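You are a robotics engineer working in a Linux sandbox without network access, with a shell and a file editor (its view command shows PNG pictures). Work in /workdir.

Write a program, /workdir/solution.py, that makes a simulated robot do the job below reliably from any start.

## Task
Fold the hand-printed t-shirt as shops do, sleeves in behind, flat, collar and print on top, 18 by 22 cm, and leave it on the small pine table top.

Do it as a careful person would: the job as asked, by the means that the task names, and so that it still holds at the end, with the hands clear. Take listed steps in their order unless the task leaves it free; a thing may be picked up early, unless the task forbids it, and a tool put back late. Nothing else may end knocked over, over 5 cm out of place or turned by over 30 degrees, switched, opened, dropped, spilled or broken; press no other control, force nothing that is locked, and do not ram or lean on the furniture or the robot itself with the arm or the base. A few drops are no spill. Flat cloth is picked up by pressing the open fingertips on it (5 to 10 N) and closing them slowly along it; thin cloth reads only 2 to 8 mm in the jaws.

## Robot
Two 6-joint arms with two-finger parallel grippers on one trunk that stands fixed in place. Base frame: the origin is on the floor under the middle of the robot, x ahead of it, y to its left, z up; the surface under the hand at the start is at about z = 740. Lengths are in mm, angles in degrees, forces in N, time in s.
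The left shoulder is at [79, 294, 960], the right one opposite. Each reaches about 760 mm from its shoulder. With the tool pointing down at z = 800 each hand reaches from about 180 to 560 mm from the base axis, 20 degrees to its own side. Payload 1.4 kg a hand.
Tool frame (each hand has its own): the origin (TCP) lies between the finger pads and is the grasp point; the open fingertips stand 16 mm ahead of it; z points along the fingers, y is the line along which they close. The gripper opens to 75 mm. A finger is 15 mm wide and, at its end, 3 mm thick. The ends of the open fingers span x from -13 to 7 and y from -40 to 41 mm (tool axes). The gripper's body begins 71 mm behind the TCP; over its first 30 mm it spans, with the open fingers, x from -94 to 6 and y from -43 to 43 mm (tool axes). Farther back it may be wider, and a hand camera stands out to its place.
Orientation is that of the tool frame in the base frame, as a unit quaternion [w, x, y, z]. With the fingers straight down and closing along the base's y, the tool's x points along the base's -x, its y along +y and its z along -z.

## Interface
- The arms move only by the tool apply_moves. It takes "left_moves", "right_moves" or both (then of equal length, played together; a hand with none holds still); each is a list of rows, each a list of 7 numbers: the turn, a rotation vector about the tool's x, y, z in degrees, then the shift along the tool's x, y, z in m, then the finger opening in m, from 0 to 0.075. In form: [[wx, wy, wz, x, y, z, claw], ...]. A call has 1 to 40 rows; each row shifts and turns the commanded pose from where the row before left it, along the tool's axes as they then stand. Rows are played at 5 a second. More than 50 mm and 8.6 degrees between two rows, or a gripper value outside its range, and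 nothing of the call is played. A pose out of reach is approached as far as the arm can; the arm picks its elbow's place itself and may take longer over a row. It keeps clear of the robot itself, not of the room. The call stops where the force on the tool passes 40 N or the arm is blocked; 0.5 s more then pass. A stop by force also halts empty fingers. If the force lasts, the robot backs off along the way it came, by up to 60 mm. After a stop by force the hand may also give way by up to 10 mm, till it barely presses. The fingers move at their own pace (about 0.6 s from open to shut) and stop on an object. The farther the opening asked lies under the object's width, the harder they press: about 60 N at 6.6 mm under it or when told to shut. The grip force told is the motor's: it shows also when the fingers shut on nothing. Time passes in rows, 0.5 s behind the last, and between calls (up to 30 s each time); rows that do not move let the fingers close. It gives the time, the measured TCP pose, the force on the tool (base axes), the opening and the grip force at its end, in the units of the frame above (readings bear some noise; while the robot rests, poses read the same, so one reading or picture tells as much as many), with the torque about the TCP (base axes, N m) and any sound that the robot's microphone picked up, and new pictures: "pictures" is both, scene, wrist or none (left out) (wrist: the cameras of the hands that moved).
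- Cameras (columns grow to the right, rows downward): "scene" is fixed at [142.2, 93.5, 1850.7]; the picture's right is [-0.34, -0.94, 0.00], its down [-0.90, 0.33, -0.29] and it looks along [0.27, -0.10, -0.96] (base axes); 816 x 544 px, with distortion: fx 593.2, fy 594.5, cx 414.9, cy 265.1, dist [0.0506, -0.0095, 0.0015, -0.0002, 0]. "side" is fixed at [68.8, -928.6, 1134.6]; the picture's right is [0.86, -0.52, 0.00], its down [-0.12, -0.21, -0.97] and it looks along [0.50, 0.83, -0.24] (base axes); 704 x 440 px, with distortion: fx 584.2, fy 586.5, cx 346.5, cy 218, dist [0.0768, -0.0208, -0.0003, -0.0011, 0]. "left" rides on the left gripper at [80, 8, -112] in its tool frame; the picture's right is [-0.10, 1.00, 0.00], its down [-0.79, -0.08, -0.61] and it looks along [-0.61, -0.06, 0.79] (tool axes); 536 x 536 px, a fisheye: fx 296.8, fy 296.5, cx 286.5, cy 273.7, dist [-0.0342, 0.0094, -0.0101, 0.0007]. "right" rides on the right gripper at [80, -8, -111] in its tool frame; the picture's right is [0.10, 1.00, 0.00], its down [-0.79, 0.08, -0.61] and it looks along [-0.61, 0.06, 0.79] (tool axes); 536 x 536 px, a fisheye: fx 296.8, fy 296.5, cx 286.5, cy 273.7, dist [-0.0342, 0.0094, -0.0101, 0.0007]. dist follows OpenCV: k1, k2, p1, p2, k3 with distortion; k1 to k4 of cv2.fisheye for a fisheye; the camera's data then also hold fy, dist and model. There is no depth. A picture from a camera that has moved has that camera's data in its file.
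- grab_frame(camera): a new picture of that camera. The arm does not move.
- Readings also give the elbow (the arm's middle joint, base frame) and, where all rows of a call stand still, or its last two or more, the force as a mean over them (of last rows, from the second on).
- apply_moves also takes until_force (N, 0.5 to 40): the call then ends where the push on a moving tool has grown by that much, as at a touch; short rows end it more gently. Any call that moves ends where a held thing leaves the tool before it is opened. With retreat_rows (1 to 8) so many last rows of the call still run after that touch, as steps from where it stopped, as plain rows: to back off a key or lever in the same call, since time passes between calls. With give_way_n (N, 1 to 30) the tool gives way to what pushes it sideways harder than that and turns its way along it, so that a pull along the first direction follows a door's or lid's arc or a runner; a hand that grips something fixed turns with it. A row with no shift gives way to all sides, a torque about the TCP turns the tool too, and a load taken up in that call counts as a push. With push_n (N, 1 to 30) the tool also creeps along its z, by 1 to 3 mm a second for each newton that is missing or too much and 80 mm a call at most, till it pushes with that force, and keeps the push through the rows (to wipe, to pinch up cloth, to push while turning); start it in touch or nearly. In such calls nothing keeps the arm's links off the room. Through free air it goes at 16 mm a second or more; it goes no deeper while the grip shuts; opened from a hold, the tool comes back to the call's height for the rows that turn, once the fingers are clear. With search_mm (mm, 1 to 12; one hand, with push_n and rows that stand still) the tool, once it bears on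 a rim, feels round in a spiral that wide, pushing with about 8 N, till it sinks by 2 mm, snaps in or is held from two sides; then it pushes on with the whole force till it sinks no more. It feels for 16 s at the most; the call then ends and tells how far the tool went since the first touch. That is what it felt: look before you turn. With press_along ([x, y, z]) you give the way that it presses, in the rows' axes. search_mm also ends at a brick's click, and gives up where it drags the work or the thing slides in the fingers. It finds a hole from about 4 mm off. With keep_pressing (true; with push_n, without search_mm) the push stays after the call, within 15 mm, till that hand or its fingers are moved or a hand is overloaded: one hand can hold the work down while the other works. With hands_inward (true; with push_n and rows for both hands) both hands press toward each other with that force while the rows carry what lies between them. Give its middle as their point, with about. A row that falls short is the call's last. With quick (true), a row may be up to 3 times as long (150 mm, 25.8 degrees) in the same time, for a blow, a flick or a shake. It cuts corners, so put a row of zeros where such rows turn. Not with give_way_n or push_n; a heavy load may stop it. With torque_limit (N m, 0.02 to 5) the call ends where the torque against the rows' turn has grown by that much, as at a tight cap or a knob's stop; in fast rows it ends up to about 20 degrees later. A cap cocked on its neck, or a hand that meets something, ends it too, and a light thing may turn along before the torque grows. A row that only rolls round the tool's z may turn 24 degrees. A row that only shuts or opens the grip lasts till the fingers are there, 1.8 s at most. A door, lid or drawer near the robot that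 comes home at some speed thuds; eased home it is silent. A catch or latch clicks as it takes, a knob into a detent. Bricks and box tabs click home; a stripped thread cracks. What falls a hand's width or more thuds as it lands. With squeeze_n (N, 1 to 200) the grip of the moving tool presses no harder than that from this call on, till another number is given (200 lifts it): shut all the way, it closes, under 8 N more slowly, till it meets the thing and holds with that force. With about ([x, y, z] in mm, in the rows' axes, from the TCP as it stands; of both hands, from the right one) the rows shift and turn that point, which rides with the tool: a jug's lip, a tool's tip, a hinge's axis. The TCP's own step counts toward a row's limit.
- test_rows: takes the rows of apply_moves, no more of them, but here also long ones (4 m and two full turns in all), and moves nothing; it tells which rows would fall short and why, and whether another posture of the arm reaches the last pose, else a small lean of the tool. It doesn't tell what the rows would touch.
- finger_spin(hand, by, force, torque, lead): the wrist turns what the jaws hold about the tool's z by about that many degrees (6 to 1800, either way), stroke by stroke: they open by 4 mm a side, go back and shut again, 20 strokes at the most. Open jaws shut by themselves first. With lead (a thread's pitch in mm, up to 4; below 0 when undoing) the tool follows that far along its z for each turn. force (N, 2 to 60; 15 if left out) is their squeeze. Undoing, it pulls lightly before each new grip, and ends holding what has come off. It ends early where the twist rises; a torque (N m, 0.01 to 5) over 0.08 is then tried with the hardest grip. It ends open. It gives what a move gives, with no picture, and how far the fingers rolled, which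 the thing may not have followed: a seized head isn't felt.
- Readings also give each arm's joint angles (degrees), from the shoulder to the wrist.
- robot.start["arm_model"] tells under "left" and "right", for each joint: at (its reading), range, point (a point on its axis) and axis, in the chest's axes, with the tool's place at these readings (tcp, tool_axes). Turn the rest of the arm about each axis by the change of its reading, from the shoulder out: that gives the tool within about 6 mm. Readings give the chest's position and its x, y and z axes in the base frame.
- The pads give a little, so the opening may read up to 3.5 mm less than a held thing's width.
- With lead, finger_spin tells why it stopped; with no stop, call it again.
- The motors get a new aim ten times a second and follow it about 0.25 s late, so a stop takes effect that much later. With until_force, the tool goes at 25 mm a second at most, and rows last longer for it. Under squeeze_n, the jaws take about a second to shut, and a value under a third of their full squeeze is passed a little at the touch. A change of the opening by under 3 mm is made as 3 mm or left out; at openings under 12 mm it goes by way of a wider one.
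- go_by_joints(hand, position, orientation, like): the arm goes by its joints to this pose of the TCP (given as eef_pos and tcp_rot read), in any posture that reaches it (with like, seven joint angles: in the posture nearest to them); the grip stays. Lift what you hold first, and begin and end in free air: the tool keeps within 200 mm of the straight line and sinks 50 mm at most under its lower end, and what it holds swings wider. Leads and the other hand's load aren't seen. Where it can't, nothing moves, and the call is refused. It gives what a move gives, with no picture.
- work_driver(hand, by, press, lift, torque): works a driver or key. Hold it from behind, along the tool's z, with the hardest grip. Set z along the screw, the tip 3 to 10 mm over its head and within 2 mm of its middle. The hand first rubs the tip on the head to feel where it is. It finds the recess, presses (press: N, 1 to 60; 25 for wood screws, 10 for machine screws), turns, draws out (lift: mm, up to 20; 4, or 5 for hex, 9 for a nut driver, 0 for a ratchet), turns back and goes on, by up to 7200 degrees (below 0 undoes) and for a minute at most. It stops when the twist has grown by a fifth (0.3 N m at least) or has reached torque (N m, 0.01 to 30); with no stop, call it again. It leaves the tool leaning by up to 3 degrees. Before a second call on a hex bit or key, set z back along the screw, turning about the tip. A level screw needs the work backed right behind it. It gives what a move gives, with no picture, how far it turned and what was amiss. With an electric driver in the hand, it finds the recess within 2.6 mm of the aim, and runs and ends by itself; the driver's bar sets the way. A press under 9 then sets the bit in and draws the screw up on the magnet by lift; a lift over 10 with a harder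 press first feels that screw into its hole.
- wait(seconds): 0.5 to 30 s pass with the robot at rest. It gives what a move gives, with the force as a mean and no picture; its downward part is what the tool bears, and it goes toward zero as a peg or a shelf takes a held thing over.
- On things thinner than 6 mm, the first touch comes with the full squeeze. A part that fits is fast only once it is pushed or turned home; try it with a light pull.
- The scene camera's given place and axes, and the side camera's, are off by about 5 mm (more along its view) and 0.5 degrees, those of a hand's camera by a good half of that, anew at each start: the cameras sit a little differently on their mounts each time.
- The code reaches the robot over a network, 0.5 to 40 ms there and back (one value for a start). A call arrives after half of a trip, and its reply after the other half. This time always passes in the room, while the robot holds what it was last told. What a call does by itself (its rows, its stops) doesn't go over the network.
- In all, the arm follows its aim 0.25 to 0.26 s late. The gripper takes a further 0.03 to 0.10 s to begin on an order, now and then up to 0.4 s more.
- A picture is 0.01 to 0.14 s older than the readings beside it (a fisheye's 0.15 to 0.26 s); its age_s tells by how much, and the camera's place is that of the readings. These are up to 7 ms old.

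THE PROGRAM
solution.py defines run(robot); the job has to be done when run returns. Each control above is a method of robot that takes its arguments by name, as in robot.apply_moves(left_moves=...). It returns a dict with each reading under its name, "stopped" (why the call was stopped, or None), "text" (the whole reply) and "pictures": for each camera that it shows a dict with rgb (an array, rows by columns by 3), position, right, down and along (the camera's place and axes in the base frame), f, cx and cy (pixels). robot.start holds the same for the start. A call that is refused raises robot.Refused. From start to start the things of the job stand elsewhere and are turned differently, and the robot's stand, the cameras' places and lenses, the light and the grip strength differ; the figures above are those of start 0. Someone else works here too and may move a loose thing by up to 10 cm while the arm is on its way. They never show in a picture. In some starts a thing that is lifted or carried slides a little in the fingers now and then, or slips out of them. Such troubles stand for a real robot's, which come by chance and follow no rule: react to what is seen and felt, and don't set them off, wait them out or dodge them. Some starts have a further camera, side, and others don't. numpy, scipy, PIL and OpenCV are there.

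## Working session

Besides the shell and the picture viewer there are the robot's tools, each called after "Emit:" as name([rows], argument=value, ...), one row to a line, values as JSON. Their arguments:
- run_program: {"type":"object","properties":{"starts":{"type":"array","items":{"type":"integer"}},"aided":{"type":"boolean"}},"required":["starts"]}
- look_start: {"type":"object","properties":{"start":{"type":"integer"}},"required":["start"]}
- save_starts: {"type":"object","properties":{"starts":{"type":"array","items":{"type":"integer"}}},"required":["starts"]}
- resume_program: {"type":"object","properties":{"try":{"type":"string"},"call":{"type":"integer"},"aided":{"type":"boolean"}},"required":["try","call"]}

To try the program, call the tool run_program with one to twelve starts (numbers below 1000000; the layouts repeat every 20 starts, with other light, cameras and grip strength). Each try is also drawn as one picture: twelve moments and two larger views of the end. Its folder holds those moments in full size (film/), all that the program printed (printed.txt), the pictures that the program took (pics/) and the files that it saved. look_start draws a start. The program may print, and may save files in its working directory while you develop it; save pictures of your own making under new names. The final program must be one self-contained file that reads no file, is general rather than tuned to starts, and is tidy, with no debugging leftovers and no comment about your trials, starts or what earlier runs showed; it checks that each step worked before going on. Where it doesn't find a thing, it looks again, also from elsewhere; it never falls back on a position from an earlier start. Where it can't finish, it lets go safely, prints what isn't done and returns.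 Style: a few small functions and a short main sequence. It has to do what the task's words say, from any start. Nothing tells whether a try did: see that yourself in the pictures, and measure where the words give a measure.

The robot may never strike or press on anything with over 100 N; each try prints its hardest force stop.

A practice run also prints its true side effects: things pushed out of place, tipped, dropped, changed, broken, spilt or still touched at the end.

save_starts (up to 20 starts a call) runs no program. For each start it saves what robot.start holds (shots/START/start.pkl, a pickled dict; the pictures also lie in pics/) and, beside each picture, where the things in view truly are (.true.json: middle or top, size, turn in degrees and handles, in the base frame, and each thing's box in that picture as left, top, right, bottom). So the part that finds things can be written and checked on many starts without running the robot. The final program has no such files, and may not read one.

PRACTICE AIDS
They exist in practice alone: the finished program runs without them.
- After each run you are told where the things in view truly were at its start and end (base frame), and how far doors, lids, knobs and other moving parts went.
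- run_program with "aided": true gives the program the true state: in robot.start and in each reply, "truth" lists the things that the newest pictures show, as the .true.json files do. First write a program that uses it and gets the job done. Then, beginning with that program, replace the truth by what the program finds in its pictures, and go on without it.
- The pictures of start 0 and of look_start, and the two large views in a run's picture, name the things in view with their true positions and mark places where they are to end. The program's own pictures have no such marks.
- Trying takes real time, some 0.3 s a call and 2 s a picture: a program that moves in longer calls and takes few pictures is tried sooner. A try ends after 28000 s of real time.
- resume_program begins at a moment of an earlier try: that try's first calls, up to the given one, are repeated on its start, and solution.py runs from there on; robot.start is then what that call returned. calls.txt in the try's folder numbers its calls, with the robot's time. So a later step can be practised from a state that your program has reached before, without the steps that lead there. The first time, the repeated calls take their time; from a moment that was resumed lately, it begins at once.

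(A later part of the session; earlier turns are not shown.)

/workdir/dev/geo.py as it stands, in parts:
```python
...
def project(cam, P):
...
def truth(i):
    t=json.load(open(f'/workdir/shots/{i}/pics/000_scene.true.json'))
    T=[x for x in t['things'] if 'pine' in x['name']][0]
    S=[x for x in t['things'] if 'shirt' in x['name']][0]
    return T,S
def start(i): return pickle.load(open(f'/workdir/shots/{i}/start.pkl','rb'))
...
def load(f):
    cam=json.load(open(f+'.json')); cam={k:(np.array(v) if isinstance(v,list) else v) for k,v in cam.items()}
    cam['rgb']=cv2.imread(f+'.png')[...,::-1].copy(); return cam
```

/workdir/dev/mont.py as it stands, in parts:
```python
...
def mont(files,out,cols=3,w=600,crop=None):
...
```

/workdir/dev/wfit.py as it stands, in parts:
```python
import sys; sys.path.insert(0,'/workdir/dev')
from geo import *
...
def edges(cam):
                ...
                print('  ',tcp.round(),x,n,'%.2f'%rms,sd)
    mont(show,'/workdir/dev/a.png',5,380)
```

Emit:
run_program(starts=[1,2,3,7,8,9,10,11,12,13,16,19], aided=true)

```text
start 1: the program ran to its end; ended at 3 s after 3 calls; force stops 0; side effects: none; picture: runs/005_start1/film.png
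truly, at the start (base frame, mm): small pine table top top [470.0, -139.0, 740.0], turned -90.0 degrees; hand-printed t-shirt middle [438.0, -157.0, 742.0], its own corners (two of the hem, then the upper outer ends) [[210.0, -327.0, 742.0], [204.0, 6.0, 742.0], [549.0, 97.0, 742.0], [557.0, -407.0, 742.0]], the middle of its top edge [641.0, -153.0, 742.0], 100% lying open
truly, at the end (base frame, mm): small pine table top top [470.0, -139.0, 740.0], turned -90.0 degrees; hand-printed t-shirt middle [438.0, -157.0, 742.0], its own corners (two of the hem, then the upper outer ends) [[210.0, -327.0, 742.0], [204.0, 6.0, 742.0], [549.0, 97.0, 742.0], [557.0, -407.0, 742.0]], the middle of its top edge [641.0, -153.0, 742.0], 100% lying open; red boat layer middle [295.0, -650.0, 791.0], turned -90.0 degrees; green dune layer middle [338.0, -649.0, 791.0], turned -90.0 degrees; yellow sky layer middle [379.0, -650.0, 791.0], turned -90.0 degrees; blue wave layer middle [421.0, -650.0, 791.0], turned -90.0 degrees; layer stand middle [400.0, -650.0, 751.0], turned -90.0 degrees; white window layer middle [461.0, -649.0, 791.0], turned -90.0 degrees; purple cliff layer middle [505.0, -649.0, 791.0], turned -90.0 degrees; tunnel card plinth middle [375.0, -839.0, 750.0], turned -90.0 degrees
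3.4 [201.9, 523.4, 998.6] [201.3, -520.1, 1001.9]

start 2: the program ran to its end; ended at 3 s after 3 calls; force stops 0; side effects: none; picture: runs/005_start2/film.png
truly, at the start (base frame, mm): small pine table top top [570.0, -189.0, 740.0], turned -90.0 degrees; hand-printed t-shirt middle [563.0, -212.0, 742.0], its own corners (two of the hem, then the upper outer ends) [[349.0, -401.0, 742.0], [316.0, -69.0, 742.0], [653.0, 50.0, 743.0], [702.0, -452.0, 743.0]], the middle of its top edge [765.0, -193.0, 742.0], 100% lying open; red boat layer middle [395.0, -700.0, 791.0], turned -90.0 degrees
truly, at the end (base frame, mm): small pine table top top [570.0, -189.0, 740.0], turned -90.0 degrees; hand-printed t-shirt middle [563.0, -212.0, 742.0], its own corners (two of the hem, then the upper outer ends) [[349.0, -401.0, 742.0], [316.0, -69.0, 742.0], [653.0, 50.0, 743.0], [702.0, -452.0, 743.0]], the middle of its top edge [765.0, -193.0, 742.0], 100% lying open; red boat layer middle [395.0, -700.0, 791.0], turned -90.0 degrees; green dune layer middle [438.0, -699.0, 791.0], turned -90.0 degrees; yellow sky layer middle [479.0, -700.0, 791.0], turned -90.0 degrees; blue wave layer middle [521.0, -700.0, 791.0], turned -90.0 degrees; layer stand middle [500.0, -700.0, 751.0], turned -90.0 degrees; white window layer middle [561.0, -699.0, 791.0], turned -90.0 degrees
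3.3 [199.8, 521.8, 998.4] [201.2, -522.8, 999.3]

start 3: the program ran to its end; ended at 4 s after 3 calls; force stops 0; side effects: none; picture: runs/005_start3/film.png
truly, at the start (base frame, mm): small pine table top top [470.0, -39.0, 740.0], turned -90.0 degrees; hand-printed t-shirt middle [440.0, -80.0, 742.0], its own corners (two of the hem, then the upper outer ends) [[228.0, -271.0, 742.0], [192.0, 60.0, 742.0], [526.0, 183.0, 743.0], [582.0, -318.0, 743.0]], the middle of its top edge [642.0, -58.0, 742.0], 100% lying open
truly, at the end (base frame, mm): small pine table top top [470.0, -39.0, 740.0], turned -90.0 degrees; hand-printed t-shirt middle [440.0, -80.0, 742.0], its own corners (two of the hem, then the upper outer ends) [[228.0, -271.0, 742.0], [192.0, 60.0, 742.0], [526.0, 183.0, 743.0], [582.0, -318.0, 743.0]], the middle of its top edge [642.0, -58.0, 742.0], 100% lying open; red boat layer middle [295.0, -549.0, 791.0], turned -90.0 degrees; green dune layer middle [339.0, -549.0, 791.0], turned -90.0 degrees; yellow sky layer middle [379.0, -549.0, 791.0], turned -90.0 degrees; blue wave layer middle [421.0, -549.0, 791.0], turned -90.0 degrees; layer stand middle [400.0, -549.0, 751.0], turned -90.0 degrees; white window layer middle [461.0, -549.0, 791.0], turned -90.0 degrees; purple cliff layer middle [505.0, -549.0, 791.0], turned -90.0 degrees; tunnel card plinth middle [375.0, -739.0, 750.0], turned -90.0 degrees
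3.5 [200.4, 521.7, 1001.2] [201.8, -523.7, 998.2]

start 7: the program ran to its end; ended at 4 s after 3 calls; force stops 0; side effects: none; picture: runs/005_start7/film.png
truly, at the start (base frame, mm): small pine table top top [470.0, -139.0, 740.0], turned -90.0 degrees; hand-printed t-shirt middle [484.0, -85.0, 742.0], its own corners (two of the hem, then the upper outer ends) [[259.0, -259.0, 742.0], [247.0, 73.0, 742.0], [590.0, 171.0, 743.0], [608.0, -333.0, 743.0]], the middle of its top edge [687.0, -78.0, 742.0], 100% lying open
truly, at the end (base frame, mm): small pine table top top [470.0, -139.0, 740.0], turned -90.0 degrees; hand-printed t-shirt middle [484.0, -85.0, 742.0], its own corners (two of the hem, then the upper outer ends) [[259.0, -259.0, 742.0], [247.0, 73.0, 742.0], [590.0, 171.0, 743.0], [608.0, -333.0, 743.0]], the middle of its top edge [687.0, -78.0, 742.0], 100% lying open; red boat layer middle [295.0, -650.0, 791.0], turned -90.0 degrees; green dune layer middle [338.0, -649.0, 791.0], turned -90.0 degrees; yellow sky layer middle [379.0, -650.0, 791.0], turned -90.0 degrees; blue wave layer middle [421.0, -650.0, 791.0], turned -90.0 degrees; layer stand middle [400.0, -650.0, 751.0], turned -90.0 degrees; white window layer middle [461.0, -649.0, 791.0], turned -90.0 degrees; purple cliff layer middle [505.0, -649.0, 791.0], turned -90.0 degrees; tunnel card plinth middle [375.0, -839.0, 750.0], turned -90.0 degrees
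3.6 [201.6, 523.1, 997.8] [201.7, -519.5, 999.6]

start 8: the program ran to its end; ended at 3 s after 3 calls; force stops 0; side effects: none; picture: runs/005_start8/film.png
truly, at the start (base frame, mm): small pine table top top [570.0, -139.0, 740.0], turned -90.0 degrees; hand-printed t-shirt middle [557.0, -195.0, 742.0], its own corners (two of the hem, then the upper outer ends) [[336.0, -375.0, 742.0], [316.0, -43.0, 742.0], [656.0, 64.0, 743.0], [687.0, -439.0, 743.0]], the middle of its top edge [760.0, -182.0, 742.0], 100% lying open
truly, at the end (base frame, mm): small pine table top top [570.0, -139.0, 740.0], turned -90.0 degrees; hand-printed t-shirt middle [557.0, -195.0, 742.0], its own corners (two of the hem, then the upper outer ends) [[336.0, -375.0, 742.0], [316.0, -43.0, 742.0], [656.0, 64.0, 743.0], [687.0, -439.0, 743.0]], the middle of its top edge [760.0, -182.0, 742.0], 100% lying open; red boat layer middle [395.0, -650.0, 791.0], turned -90.0 degrees; green dune layer middle [438.0, -649.0, 791.0], turned -90.0 degrees; yellow sky layer middle [479.0, -650.0, 791.0], turned -90.0 degrees; blue wave layer middle [521.0, -650.0, 791.0], turned -90.0 degrees; layer stand middle [500.0, -650.0, 751.0], turned -90.0 degrees; white window layer middle [561.0, -649.0, 791.0], turned -90.0 degrees
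3.4 [201.5, 522.4, 998.8] [201.2, -522.5, 997.4]

start 9: the program ran to its end; ended at 4 s after 3 calls; force stops 0; side effects: none; picture: runs/005_start9/film.png
truly, at the start (base frame, mm): small pine table top top [420.0, -39.0, 740.0], turned -90.0 degrees; hand-printed t-shirt middle [437.0, -2.0, 742.0], its own corners (two of the hem, then the upper outer ends) [[195.0, -152.0, 742.0], [218.0, 180.0, 742.0], [569.0, 242.0, 743.0], [534.0, -262.0, 743.0]], the middle of its top edge [639.0, -16.0, 742.0], 100% lying open
truly, at the end (base frame, mm): small pine table top top [420.0, -39.0, 740.0], turned -90.0 degrees; hand-printed t-shirt middle [437.0, -2.0, 742.0], its own corners (two of the hem, then the upper outer ends) [[195.0, -152.0, 742.0], [218.0, 180.0, 742.0], [569.0, 242.0, 743.0], [534.0, -262.0, 743.0]], the middle of its top edge [639.0, -16.0, 742.0], 100% lying open; red boat layer middle [245.0, -549.0, 791.0], turned -90.0 degrees; green dune layer middle [289.0, -549.0, 791.0], turned -90.0 degrees; yellow sky layer middle [329.0, -549.0, 791.0], turned -90.0 degrees; blue wave layer middle [371.0, -549.0, 791.0], turned -90.0 degrees; layer stand middle [350.0, -549.0, 751.0], turned -90.0 degrees; white window layer middle [411.0, -549.0, 791.0], turned -90.0 degrees; purple cliff layer middle [455.0, -549.0, 791.0], turned -90.0 degrees; tunnel card plinth middle [325.0, -739.0, 750.0], turned -90.0 degrees
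3.5 [199.2, 519.5, 999.8] [201.5, -522.8, 998.4]

start 10: the program ran to its end; ended at 4 s after 3 calls; force stops 0; side effects: none; picture: runs/005_start10/film.png
truly, at the start (base frame, mm): small pine table top top [470.0, -89.0, 740.0], turned -90.0 degrees; hand-printed t-shirt middle [493.0, -71.0, 742.0], its own corners (two of the hem, then the upper outer ends) [[270.0, -248.0, 742.0], [254.0, 85.0, 742.0], [596.0, 187.0, 743.0], [620.0, -317.0, 743.0]], the middle of its top edge [696.0, -61.0, 742.0], 100% lying open
truly, at the end (base frame, mm): small pine table top top [470.0, -89.0, 740.0], turned -90.0 degrees; hand-printed t-shirt middle [493.0, -71.0, 742.0], its own corners (two of the hem, then the upper outer ends) [[270.0, -248.0, 742.0], [254.0, 85.0, 742.0], [596.0, 187.0, 743.0], [620.0, -317.0, 743.0]], the middle of its top edge [696.0, -61.0, 742.0], 100% lying open; red boat layer middle [295.0, -600.0, 791.0], turned -90.0 degrees; green dune layer middle [338.0, -599.0, 791.0], turned -90.0 degrees; yellow sky layer middle [379.0, -600.0, 791.0], turned -90.0 degrees; blue wave layer middle [421.0, -600.0, 791.0], turned -90.0 degrees; layer stand middle [400.0, -600.0, 751.0], turned -90.0 degrees; white window layer middle [461.0, -599.0, 791.0], turned -90.0 degrees; purple cliff layer middle [505.0, -599.0, 791.0], turned -90.0 degrees; tunnel card plinth middle [375.0, -789.0, 750.0], turned -90.0 degrees
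3.6 [202.1, 523.9, 998.7] [201.2, -523.7, 998.7]

start 11: the program ran to its end; ended at 3 s after 3 calls; force stops 0; side effects: none; picture: runs/005_start11/film.png
truly, at the start (base frame, mm): small pine table top top [470.0, -139.0, 740.0], turned -90.0 degrees; hand-printed t-shirt middle [489.0, -100.0, 742.0], its own corners (two of the hem, then the upper outer ends) [[240.0, -239.0, 742.0], [278.0, 92.0, 742.0], [632.0, 138.0, 743.0], [575.0, -363.0, 743.0]], the middle of its top edge [691.0, -123.0, 742.0], 100% lying open
truly, at the end (base frame, mm): small pine table top top [470.0, -139.0, 740.0], turned -90.0 degrees; hand-printed t-shirt middle [489.0, -100.0, 742.0], its own corners (two of the hem, then the upper outer ends) [[240.0, -239.0, 742.0], [278.0, 92.0, 742.0], [632.0, 138.0, 743.0], [575.0, -363.0, 743.0]], the middle of its top edge [691.0, -123.0, 742.0], 100% lying open; red boat layer middle [295.0, -650.0, 791.0], turned -90.0 degrees; green dune layer middle [338.0, -649.0, 791.0], turned -90.0 degrees; yellow sky layer middle [379.0, -650.0, 791.0], turned -90.0 degrees; blue wave layer middle [421.0, -650.0, 791.0], turned -90.0 degrees; layer stand middle [400.0, -650.0, 751.0], turned -90.0 degrees; white window layer middle [461.0, -649.0, 791.0], turned -90.0 degrees; purple cliff layer middle [505.0, -649.0, 791.0], turned -90.0 degrees; tunnel card plinth middle [375.0, -839.0, 750.0], turned -90.0 degrees
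3.4 [201.2, 523.2, 998.2] [199.2, -520.4, 995.8]

start 12: the program ran to its end; ended at 3 s after 3 calls; force stops 0; side effects: none; picture: runs/005_start12/film.png
truly, at the start (base frame, mm): small pine table top top [520.0, -89.0, 740.0], turned -90.0 degrees; hand-printed t-shirt middle [514.0, -75.0, 742.0], its own corners (two of the hem, then the upper outer ends) [[259.0, -203.0, 742.0], [311.0, 126.0, 742.0], [667.0, 156.0, 743.0], [588.0, -342.0, 743.0]], the middle of its top edge [714.0, -107.0, 742.0], 100% lying open; red boat layer middle [345.0, -600.0, 791.0], turned -90.0 degrees; green dune layer middle [388.0, -599.0, 791.0], turned -90.0 degrees; yellow sky layer middle [429.0, -600.0, 791.0], turned -90.0 degrees; blue wave layer middle [471.0, -600.0, 791.0], turned -90.0 degrees
truly, at the end (base frame, mm): small pine table top top [520.0, -89.0, 740.0], turned -90.0 degrees; hand-printed t-shirt middle [514.0, -75.0, 742.0], its own corners (two of the hem, then the upper outer ends) [[259.0, -203.0, 742.0], [311.0, 126.0, 742.0], [667.0, 156.0, 743.0], [588.0, -342.0, 743.0]], the middle of its top edge [714.0, -107.0, 742.0], 100% lying open; red boat layer middle [345.0, -600.0, 791.0], turned -90.0 degrees; green dune layer middle [388.0, -599.0, 791.0], turned -90.0 degrees; yellow sky layer middle [429.0, -600.0, 791.0], turned -90.0 degrees; blue wave layer middle [471.0, -600.0, 791.0], turned -90.0 degrees; layer stand middle [450.0, -600.0, 751.0], turned -90.0 degrees; white window layer middle [511.0, -599.0, 791.0], turned -90.0 degrees; purple cliff layer middle [555.0, -599.0, 791.0], turned -90.0 degrees; tunnel card plinth middle [425.0, -789.0, 750.0], turned -90.0 degrees
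3.4 [201.2, 522.5, 998.3] [201.8, -523.3, 998.5]

start 13: the program ran to its end; ended at 3 s after 3 calls; force stops 0; side effects: none; picture: runs/005_start13/film.png
truly, at the start (base frame, mm): small pine table top top [470.0, -89.0, 740.0], turned -90.0 degrees; hand-printed t-shirt middle [496.0, -114.0, 742.0], its own corners (two of the hem, then the upper outer ends) [[301.0, -322.0, 742.0], [237.0, 5.0, 742.0], [560.0, 156.0, 743.0], [657.0, -339.0, 743.0]], the middle of its top edge [695.0, -74.0, 742.0], 100% lying open
truly, at the end (base frame, mm): small pine table top top [470.0, -89.0, 740.0], turned -90.0 degrees; hand-printed t-shirt middle [496.0, -114.0, 742.0], its own corners (two of the hem, then the upper outer ends) [[301.0, -322.0, 742.0], [237.0, 5.0, 742.0], [560.0, 156.0, 743.0], [657.0, -339.0, 743.0]], the middle of its top edge [695.0, -74.0, 742.0], 100% lying open; red boat layer middle [295.0, -600.0, 791.0], turned -90.0 degrees; green dune layer middle [338.0, -599.0, 791.0], turned -90.0 degrees; yellow sky layer middle [379.0, -600.0, 791.0], turned -90.0 degrees; blue wave layer middle [421.0, -600.0, 791.0], turned -90.0 degrees; layer stand middle [400.0, -600.0, 751.0], turned -90.0 degrees; white window layer middle [461.0, -599.0, 791.0], turned -90.0 degrees; purple cliff layer middle [505.0, -599.0, 791.0], turned -90.0 degrees; tunnel card plinth middle [375.0, -789.0, 750.0], turned -90.0 degrees
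3.4 [201.8, 522.9, 998.7] [202.0, -522.9, 999.3]

start 16: the program ran to its end; ended at 4 s after 3 calls; force stops 0; side effects: none; picture: runs/005_start16/film.png
truly, at the start (base frame, mm): small pine table top top [520.0, -39.0, 740.0], turned -90.0 degrees; hand-printed t-shirt middle [499.0, -90.0, 742.0], its own corners (two of the hem, then the upper outer ends) [[291.0, -285.0, 742.0], [248.0, 45.0, 742.0], [581.0, 175.0, 743.0], [645.0, -326.0, 743.0]], the middle of its top edge [700.0, -64.0, 742.0], 100% lying open
truly, at the end (base frame, mm): small pine table top top [520.0, -39.0, 740.0], turned -90.0 degrees; hand-printed t-shirt middle [499.0, -90.0, 742.0], its own corners (two of the hem, then the upper outer ends) [[291.0, -285.0, 742.0], [248.0, 45.0, 742.0], [581.0, 175.0, 743.0], [645.0, -326.0, 743.0]], the middle of its top edge [700.0, -64.0, 742.0], 100% lying open; red boat layer middle [345.0, -550.0, 791.0], turned -90.0 degrees; green dune layer middle [388.0, -549.0, 791.0], turned -90.0 degrees; yellow sky layer middle [429.0, -550.0, 791.0], turned -90.0 degrees; blue wave layer middle [471.0, -550.0, 791.0], turned -90.0 degrees; layer stand middle [450.0, -550.0, 751.0], turned -90.0 degrees; white window layer middle [511.0, -549.0, 791.0], turned -90.0 degrees; tunnel card plinth middle [425.0, -739.0, 750.0], turned -90.0 degrees; purple cliff layer middle [555.0, -549.0, 791.0], turned -90.0 degrees
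3.5 [200.8, 522.6, 999.0] [200.4, -523.6, 996.5]

start 19: the program ran to its end; ended at 3 s after 3 calls; force stops 0; side effects: none; picture: runs/005_start19/film.png
truly, at the start (base frame, mm): small pine table top top [420.0, -139.0, 740.0], turned -90.0 degrees; hand-printed t-shirt middle [440.0, -186.0, 742.0], its own corners (two of the hem, then the upper outer ends) [[172.0, -282.0, 742.0], [263.0, 38.0, 742.0], [620.0, 26.0, 743.0], [481.0, -460.0, 743.0]], the middle of its top edge [635.0, -241.0, 742.0], 100% lying open
truly, at the end (base frame, mm): small pine table top top [420.0, -139.0, 740.0], turned -90.0 degrees; hand-printed t-shirt middle [440.0, -186.0, 742.0], its own corners (two of the hem, then the upper outer ends) [[172.0, -282.0, 742.0], [263.0, 38.0, 742.0], [620.0, 26.0, 743.0], [481.0, -460.0, 743.0]], the middle of its top edge [635.0, -241.0, 742.0], 100% lying open; red boat layer middle [245.0, -649.0, 791.0], turned -90.0 degrees; green dune layer middle [289.0, -649.0, 791.0], turned -90.0 degrees; yellow sky layer middle [329.0, -649.0, 791.0], turned -90.0 degrees; blue wave layer middle [371.0, -649.0, 791.0], turned -90.0 degrees; layer stand middle [350.0, -649.0, 751.0], turned -90.0 degrees; white window layer middle [411.0, -649.0, 791.0], turned -90.0 degrees; purple cliff layer middle [455.0, -649.0, 791.0], turned -90.0 degrees; tunnel card plinth middle [325.0, -839.0, 750.0], turned -90.0 degrees
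3.3 [201.4, 522.7, 998.7] [199.7, -521.3, 995.9]
```

```bash
cd /workdir; cat > dev/t1.py <<'EOF'
import sys,glob; sys.path.insert(0,'/workdir/dev')
from geo import *; from mont import mont
ims=[]
X,Y=np.meshgrid(np.arange(1000,50,-2.),np.arange(550,-750,-2.),indexing='ij')
for f in sorted(glob.glob('/workdir/runs/005_*/pics/003_scene.png'))+sorted(glob.glob('/workdir/runs/004_*/pics/002_scene.png'))[:4]:
    cam=load(f[:-4]); m=project(cam,np.dstack([X,Y,0*X+742])).astype(np.float32)
    im=cv2.remap(cam['rgb'][...,::-1].copy(),m[...,0],m[...,1],cv2.INTER_LINEAR); cv2.putText(im,f.split('/')[3],(10,30),0,1,(0,0,255),2); ims.append(im)
mont(ims,'/workdir/dev/a.png',4,470)
EOF
python3 dev/t1.py
```

```text
(no output)
```

View /workdir/dev/a.png

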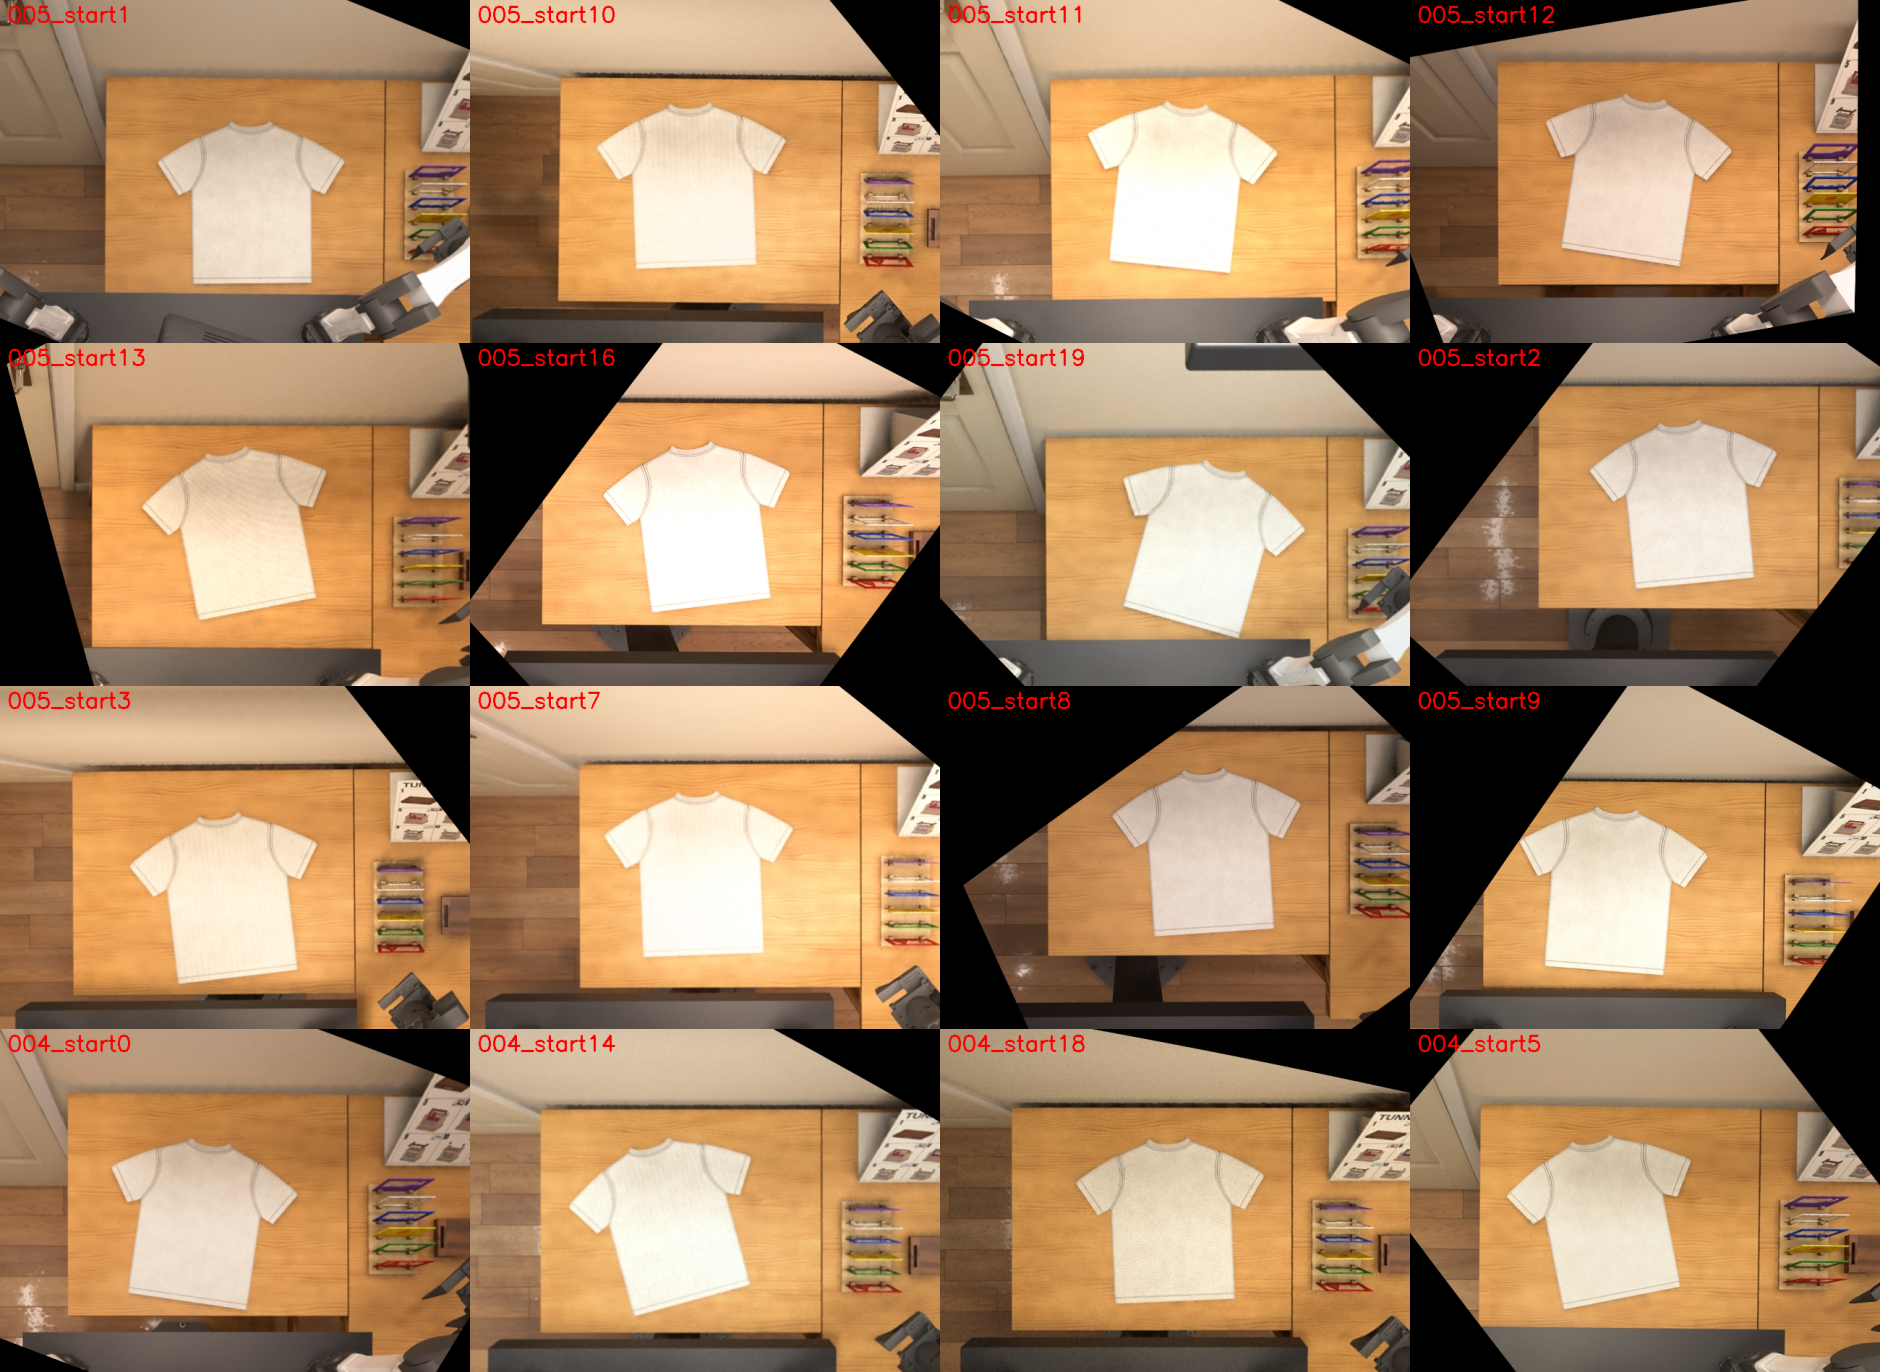

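```bash
cd /workdir; cat > dev/p_head.py <<'EOF'
"""Shop-fold a t-shirt that lies back up on the table.

Lengths are in mm and angles in degrees. Places on the shirt are (u, v): u runs
from the middle of the hem to the collar, v across it to the left.
"""
from collections import namedtuple

import cv2
import numpy as np
from scipy import ndimage
from scipy.optimize import least_squares
from scipy.spatial.transform import Rotation

WIDTH, LENGTH = 180.0, 220.0    # the size asked for
TABLE_Z = 740.0
HANDS = ("left", "right")
SIDE = {"left": 1, "right": -1}
TIP = np.array([-3.0, 0.0, 16.0])    # middle of the fingertips, tool axes
GRID_ORIGIN, GRID_SHAPE = np.array([50.0, -750.0]), (900, 1300)    # top view, 1 mm a pixel

Pose = namedtuple("Pose", "tip rot gap")


class Trouble(Exception):
    """A step did not work."""

EOF
cat > dev/p_see.py <<'EOF'

# ---------------------------------------------------------------- seeing

def project(camera, points):
    """Pixels of base-frame points."""
    axes = np.array([camera["right"], camera["down"], camera["along"]])
    x, y, z = np.moveaxis((points - camera["position"]) @ axes.T, -1, 0)
    k = camera["dist"]
    if camera["model"] == "fisheye":
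        r = np.hypot(x, y) + 1e-9
        t = np.arctan2(r, z)
        scale = t * np.polyval([k[3], k[2], k[1], k[0], 1], t * t) / r
        a, b = x * scale, y * scale
    else:
        x, y = x / z, y / z
        r2 = x * x + y * y
        scale = np.polyval([k[4], k[1], k[0], 1], r2)
        a = x * scale + 2 * k[2] * x * y + k[3] * (r2 + 2 * x * x)
        b = y * scale + 2 * k[3] * x * y + k[2] * (r2 + 2 * y * y)
    return np.stack([camera["f"] * a + camera["cx"], camera["fy"] * b + camera["cy"]], -1)


def fisheye_rays(camera, pixels):
    """Base-frame directions of a hand camera's pixels."""
    a = (pixels[:, 0] - camera["cx"]) / camera["f"]
    b = (pixels[:, 1] - camera["cy"]) / camera["fy"]
    k, bent = camera["dist"], np.hypot(a, b) + 1e-9
    t = bent
    for _ in range(8):
        t = bent / np.polyval([k[3], k[2], k[1], k[0], 1], t * t)
    local = np.stack([np.sin(t) * a / bent, np.sin(t) * b / bent, np.cos(t)], -1)
    return local @ np.array([camera["right"], camera["down"], camera["along"]])


def top_view(camera, z):
    """The picture laid onto the level plane at height z; black where it shows nothing."""
    x, y = np.indices(GRID_SHAPE) + GRID_ORIGIN[:, None, None]
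    pixels = project(camera, np.dstack([x, y, np.full(GRID_SHAPE, z)])).astype(np.float32)
    return cv2.remap(np.ascontiguousarray(camera["rgb"]), pixels[..., 0], pixels[..., 1], cv2.INTER_LINEAR)


def paleness(rgb):
    """Blue over red, which is low on wood and high on the cloth, and the red itself."""
    rgb = cv2.GaussianBlur(rgb.astype(np.float32), (0, 0), 1.0)
    return (rgb[..., 2] + 2) / (rgb[..., 0] + 2), rgb[..., 0]


def split_level(values):
    """The paleness that parts wood from cloth."""
    return cv2.threshold(np.clip(values * 200, 0, 255).astype(np.uint8), 0, 255, cv2.THRESH_OTSU)[0] / 200


def disc(radius):
    return cv2.getStructuringElement(cv2.MORPH_ELLIPSE, (2 * radius + 1, 2 * radius + 1))


def grown(mask, radius):
    """A mask widened by radius, or narrowed where that is below 0."""
    change = cv2.dilate if radius > 0 else cv2.erode
    return change(mask.astype(np.uint8), disc(abs(radius))) > 0


def signed_distance(mask):
    """Distance from a mask's outline, above 0 inside it."""
    inside, outside = (cv2.distanceTransform(m.astype(np.uint8), cv2.DIST_L2, cv2.DIST_MASK_PRECISE)
                       for m in (mask, ~mask))
    return cv2.GaussianBlur(np.where(mask, inside - 0.5, 0.5 - outside), (0, 0), 1.0)


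def sample(grid, points):
    """Values of a top-view array at base-frame points."""
    return ndimage.map_coordinates(grid, (points[:, :2] - GRID_ORIGIN).T, order=1, mode="nearest")


class Sight:
    """The shirt as the scene camera shows it: the pale patch that wood surrounds."""

    def __init__(self, camera, z):
        self.camera, self.z = camera, z
        self.rgb = top_view(camera, z)
        pale, red = paleness(self.rgb)
        shown = grown(self.rgb.any(axis=2), -3)
        lit = shown & (red > 0.5 * np.percentile(red[shown], 90))
        level = split_level(pale[lit])
        self.wood = lit & (pale < level)
        labels, count = ndimage.label(grown(grown(lit & (pale >= level), -4), 4))
        best, self.mask = 0, None
        for label in np.nonzero(np.bincount(labels.ravel())[1:] > 8000)[0] + 1:
            patch = ndimage.binary_fill_holes(labels == label)
            share = self.wood[grown(patch, 12) & ~grown(patch, 6)].mean()
            if share > 0.6 and share ** 4 * patch.sum() > best:
                best, self.mask = share ** 4 * patch.sum(), patch
        if self.mask is None:
            raise Trouble("the shirt is not in view")
        self.points = np.argwhere(self.mask) + GRID_ORIGIN
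        self.depth = signed_distance(self.mask)
        self.clear = grown(grown(self.wood | self.mask, 5), -12)
        rim = self.mask & ~grown(self.mask, -1) & self.clear
        self.outline = np.argwhere(rim) + GRID_ORIGIN

    def table(self):
        """The table's near, far and left edges."""
        green = cv2.GaussianBlur(self.rgb[..., 1], (0, 0), 3)
        ring = self.wood & grown(self.mask, 30)
        top = grown(self.mask, 8) | (self.wood & (green > 0.75 * np.median(green[ring])))
        labels, _ = ndimage.label(grown(grown(top, -6), 6))
        top = labels == np.bincount(labels[self.mask]).argmax()
        columns, rows = top[:, self.mask.any(axis=0)], top[self.mask.any(axis=1)]
        near = np.median(columns.argmax(axis=0)) + GRID_ORIGIN[0]
        far = np.percentile(GRID_SHAPE[0] - columns[::-1].argmax(axis=0), 75) + GRID_ORIGIN[0]
        left = np.percentile(GRID_SHAPE[1] - rows[:, ::-1].argmax(axis=1), 75) + GRID_ORIGIN[1]
        return near, far, left


def unit(angle):
    return np.array([np.cos(np.radians(angle)), np.sin(np.radians(angle))])


def wrapped(angle):
    return (angle + 180) % 360 - 180


class Frame:
    """Where the shirt lies: the middle of its hem and the heading from there to the collar."""

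    def __init__(self, origin, heading):
        self.origin, self.heading = np.array(origin, float), heading
        self.axes = np.array([unit(heading), unit(heading + 90)])

    def world(self, uv):
        return self.origin + np.asarray(uv) @ self.axes

    def local(self, xy):
        return (np.asarray(xy) - self.origin) @ self.axes.T

    @classmethod
    def placing(cls, uv, xy, heading):
        """The frame with this heading that puts the shirt's point uv at xy."""
        return cls(np.asarray(xy) - cls((0, 0), heading).world(uv), heading)


def open_shirt_frame(sight):
    """The frame of a shirt that lies open: its line of symmetry, towards the wider end."""
    middle = sight.points.mean(axis=0)

    def mirror_misses(x):
        frame = Frame(middle + x[1] * unit(x[0] + 90), x[0])
        return sample(sight.depth, frame.world(frame.local(sight.outline[::4]) * [1, -1]))

    heading = min(np.arange(0, 180, 3.0), key=lambda a: np.abs(mirror_misses([a, 0])).mean())
    heading, aside = least_squares(mirror_misses, [heading, 0], loss="soft_l1").x
    middle += aside * unit(heading + 90)
    u, v = Frame(middle, heading).local(sight.points).T
    if u[np.abs(v).argmax()] < 0:
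        heading, u = heading + 180, -u
    return Frame(middle + np.percentile(u, 0.2) * unit(heading), wrapped(heading))


class Shirt:
    """The measures of the open shirt, taken once, and its frame as last seen."""

    def __init__(self, sight):
        self.frame = open_shirt_frame(sight)
        points = self.frame.local(sight.points)
        u, v = points[:, 0], np.abs(points[:, 1])
        self.length = u.max()
        self.half = np.percentile(v[u < 0.4 * self.length], 99.5)
        self.cuff = np.array([u[v > v.max() - 3].mean(), v.max()])
        self.area = len(points)
        self.pattern = Frame((200, -100), 0)
        flat = np.zeros(GRID_SHAPE, np.uint8)
        for side in (1, -1):
            flat[tuple(np.round(self.pattern.world(points * [1, side]) - GRID_ORIGIN).astype(int).T)] = 1
        self.depth = signed_distance(grown(grown(flat, 2), -2))

    def inside(self, uv):
        """How far points lie inside the open shirt's outline."""
        return sample(self.depth, self.pattern.world(uv))


def cloth_edges(camera):
    """Pixels where cloth meets wood in a hand's picture, and their steps towards the cloth."""
    pale, red = paleness(camera["rgb"])
    lit = grown(red > 0.4 * np.percentile(red, 90), -3)
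    cloth = pale > split_level(pale[lit])
    slope = np.dstack(np.gradient(cv2.GaussianBlur(pale, (0, 0), 1.2))[::-1])
    steep = np.linalg.norm(slope, axis=2)
    edge = cloth & ~grown(cloth, -1) & lit & (steep > 0.03)
    inward = slope[edge] / steep[edge][:, None]
    return (np.argwhere(edge)[:, ::-1] - 0.5 * inward)[::2], inward[::2]


def match_outline(camera, pivot, sight, guess, leeway):
    """Shift and turn (about pivot) a hand's camera until the cloth's edges lie on the sight's outline.

    Gives these six numbers and how many edge pixels agree with them.
    """
    pixels, inward = cloth_edges(camera)
    rays, inner = fisheye_rays(camera, pixels), fisheye_rays(camera, pixels + inward)

    def hits(x, directions):
        turn = Rotation.from_rotvec(x[3:], degrees=True)
        eye, directions = pivot + x[:3] + turn.apply(camera["position"] - pivot), turn.apply(directions)
        return eye + directions * ((sight.z - eye[2]) / np.minimum(directions[:, 2:], -0.02))

    x = np.array(guess, float)
    for gate in (30, 15, 8, 4, 4):
        on, within = hits(x, rays), hits(x, inner)
        pixel = np.maximum(np.linalg.norm(within - on, axis=1), 0.6)
        miss = sample(sight.depth, on) / pixel
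        use = (sample(sight.depth, within) / pixel - miss > 0.4) & (np.abs(miss) < gate) & (pixel < 4)
        use &= sample(sight.clear.astype(np.float32), on) > 0.5
        if use.sum() < 30:
            return np.array(guess, float), 0

        def misses(y):
            edge = sample(sight.depth, hits(y, rays[use])) / pixel[use]
            return np.r_[0.25 * edge / (1 + (4 * edge / gate) ** 2) ** 0.25, (y - guess) / leeway]

        x = least_squares(misses, x, max_nfev=20).x
    return x, int(use.sum())


def fingertip_offset(camera, tcp, rot, gap):
    """How far from their nominal place (tool axes) the hand's camera shows the fingertips."""
    red, found = cv2.GaussianBlur(camera["rgb"][..., 0].astype(np.float32), (0, 0), 0.7), []
    for side in (1, -1):
        nominal = np.array([5.0, side * (gap / 2 + 2), TIP[2]])
        column, row = np.round(project(camera, tcp + rot.apply(nominal))).astype(int) - 28
        window = red[row:row + 56, column:column + 56]
        low, high = np.percentile(window, 3), np.percentile(window[:10], 20)
        dark = np.argwhere(window < low + 0.35 * (high - low))
        if high < 2 * low or dark[:, 0].min() == 0:
            return np.zeros(3)
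        end = dark[dark[:, 0] < dark[:, 0].min() + 3]
        pixel = np.array([[column + end[:, 1].mean(), row + end[:, 0].min()]])
        ray, eye = rot.inv().apply(fisheye_rays(camera, pixel)[0]), rot.inv().apply(camera["position"] - tcp)
        found.append(eye + ray * (TIP[2] - eye[2]) / ray[2] - nominal)
    return np.mean(found, axis=0) if np.linalg.norm(found[0] - found[1]) < 4 else np.zeros(3)

EOF
cat dev/p_head.py dev/p_see.py > dev/sol.py; cat > dev/t2.py <<'EOF'
import sys,glob,time; sys.path.insert(0,'/workdir/dev')
import geo; from sol import *
np.set_printoptions(precision=1,suppress=True,linewidth=200)
for f in sorted(glob.glob('/workdir/runs/005_*/pics/003_scene.png'))+sorted(glob.glob('/workdir/runs/004_*/pics/002_scene.png')):
    i=int(f.split('/')[3].split('start')[1]); T,S=geo.truth(i); h,d,e=geo.frame(S); t=time.time()
    s=Sight(geo.load(f[:-4]),743); sh=Shirt(s); tb=np.array(s.table())-[T['top'][0]-305,T['top'][0]+305,T['top'][1]+384]
    st=geo.start(i); o=[]
    for k in HANDS:
        q=st[k+'_tcp_rot']; R=Rotation.from_quat([*q[1:],q[0]]); tcp=np.array(st[k+'_eef_pos'])
        off=fingertip_offset(st['pictures'][k],tcp,R,75)
        x,n=match_outline(st['pictures'][k],tcp+R.apply(TIP+off),s,np.zeros(6),np.array([10,10,10,4,4,4.]))
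        o+=[off[:2],x,n]
    print(i,'tab',tb,'org',sh.frame.origin-h,'%.1f'%(sh.frame.heading-np.degrees(np.arctan2(d[1],d[0]))),'L %.0f half %.0f'%(sh.length,sh.half),sh.cuff,sh.area,*o,'%.1fs'%(time.time()-t))
EOF
python3 dev/t2.py
```

```text
1 tab [23. 12. 15.] org [ 8.5 13.8] -0.5 L 448 half 165 [334.4 257.8] 159220 [0.3 1.1] [ 1.1 12.2 -0.3  4.  -4.2  1.1] 289 [-4.2  1. ] [  3.6   0.8 -12.5   2.5  -1.8  -2.1] 423 1.4s
10 tab [2. 6. 9.] org [0.3 5.7] -0.5 L 452 half 168 [337.7 260.9] 162618 [-1.9 -0.9] [ 0.2 -0.4  0.7  2.9  2.8  2.6] 312 [-1.5 -0.5] [-0.6 -0.3  0.3 -2.1  3.5  0.5] 363 0.8s
11 tab [ 9. 16.  0.] org [  3.  -10.9] 0.7 L 454 half 169 [340.4 263.1] 164455 [-0.7  0.1] [ 0.6  1.  -0.   2.9  0.5 -0.2] 394 [ 1.7 -0.4] [ 5.4 -7.9  0.6  1.2 -4.4 -0.3] 402 1.0s
12 tab [ 0.  7. 13.] org [3.7 7.9] 0.2 L 449 half 166 [336.2 260. ] 160431 [0.7 0.4] [ 4.9  6.  -0.   0.7  0.  -1.9] 365 [ 2.5 -1.6] [ 0.7  5.5  0.7  0.1 -0.5 -1.4] 402 1.1s
13 tab [-7. -4.  2.] org [-4.7 -2.1] -0.2 L 449 half 166 [335.8 259. ] 160296 [-0.8  2.3] [ 0.5 -1.  -1.7  2.   1.1  1.9] 257 [-1.4 -0.8] [-6.  -0.4  5.6 -4.1 -1.  -2.3] 394 1.2s
16 tab [5. 7. 6.] org [6.2 4.3] -0.5 L 447 half 166 [335.  259.3] 159769 [-1.6 -0.4] [ 0.6  0.5 -0.9  3.8  0.3 -1.1] 308 [ 0.3 -2.2] [ 2.6  0.9  2.   5.9 -3.4 -1.3] 395 1.2s
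19 tab [66. 17. 13.] org [9.3 7.3] 0.1 L 450 half 167 [337.8 259.9] 161774 [0. 0.] [ 2.  -0.1  0.3  4.2 -0.7  3.5] 266 [0.6 1. ] [12.4 -0.3 -1.4 -3.4 -1.1  3.9] 403 1.2s
2 tab [2. 3. 1.] org [ 4.1 -1.9] -0.0 L 448 half 166 [334.7 258.7] 159746 [2.5 1.7] [ 3.5 -1.7  0.1  0.  -0.3 -5.5] 179 [-3.6 -0.2] [-0.1 -0.6  0.2 -0.7  3.4  1.7] 305 0.9s
3 tab [-12. -10.   7.] org [-14.2  -2.8] 0.6 L 451 half 167 [337.4 260.1] 162027 [-0.5  0.8] [-0.9  4.4  1.3  1.8  1.5  0.9] 300 [2.2 2.9] [-12.4  -4.6   0.2  -0.5   0.5   1.5] 389 0.9s
7 tab [4. 7. 3.] org [ 2.4 -3.1] 0.3 L 451 half 168 [338.  259.9] 162609 [-1.1 -1.2] [ 1.8  7.2 -0.5  1.9  0.8  4. ] 343 [ 0.6 -0.1] [ 2.9  0.9  1.1  3.4 -1.5 -2.5] 368 1.0s
8 tab [-8. -5.  7.] org [-6.7  1.9] 0.1 L 451 half 166 [337.2 260.1] 161784 [1.7 4.1] [-0.2 -0.   0.5  0.  -0.2  3.5] 199 [2.3 1.2] [-8.9 -2.   2.1 -1.5  3.3  3.5] 272 0.9s
9 tab [53.  7.  3.] org [7.  0.4] -0.6 L 449 half 166 [335.3 259.5] 160455 [0. 0.] [12.5 -5.1 -6.1 -0.1 -3.9  0.7] 413 [1.3 0.4] [ 8.8 -0.9 -1.4 -0.4 -1.4 -0.1] 391 1.1s
0 tab [-7. -1. 23.] org [-4.2 14.1] -0.1 L 449 half 167 [336.1 260.1] 160502 [ 2.  -0.7] [-4.2  2.8  0.6  1.5  0.6  0.9] 363 [2.6 2.2] [ 0.5  0.7 -6.2 -1.4  2.3  1. ] 383 1.2s
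14 tab [-2.  1. 14.] org [-2.3  5.9] 0.1 L 450 half 167 [337.2 259.9] 161850 [ 0.4 -1.9] [ 0.1  6.8  0.4 -2.1 -0.3 -2.5] 318 [ 0.1 -0.1] [ 0.1 -0.7 -2.5 -3.   2.1  0. ] 442 1.0s
18 tab [5. 4. 7.] org [3.5 4.4] -0.1 L 449 half 166 [336.2 259.2] 160653 [-1.8 -2.5] [-0.1  4.6 -0.5  0.6 -0.2  4.2] 181 [0.7 0.9] [ 6.  -0.1 -2.2 -0.3  1.5  5.5] 433 0.9s
5 tab [10. 15. 16.] org [ 8.5 13.1] -0.8 L 449 half 166 [335.7 258.9] 159774 [-1.8 -1.6] [ 2.8 15.6 -4.7  1.6  0.3  2.4] 378 [ 1.8 -2.4] [ 3.5 15.8 -1.9  3.3 -0.9  1.1] 345 1.1s
6 tab [-4.  1.  1.] org [-4.1 -2.8] 0.2 L 452 half 167 [337.7 260.9] 162649 [-2.   1.9] [-4.3  1.4  0.5  2.   2.8  1.7] 330 [-7.1 -3.2] [-11.4  -0.5   5.1   0.1   3.    0.3] 354 1.2s
```

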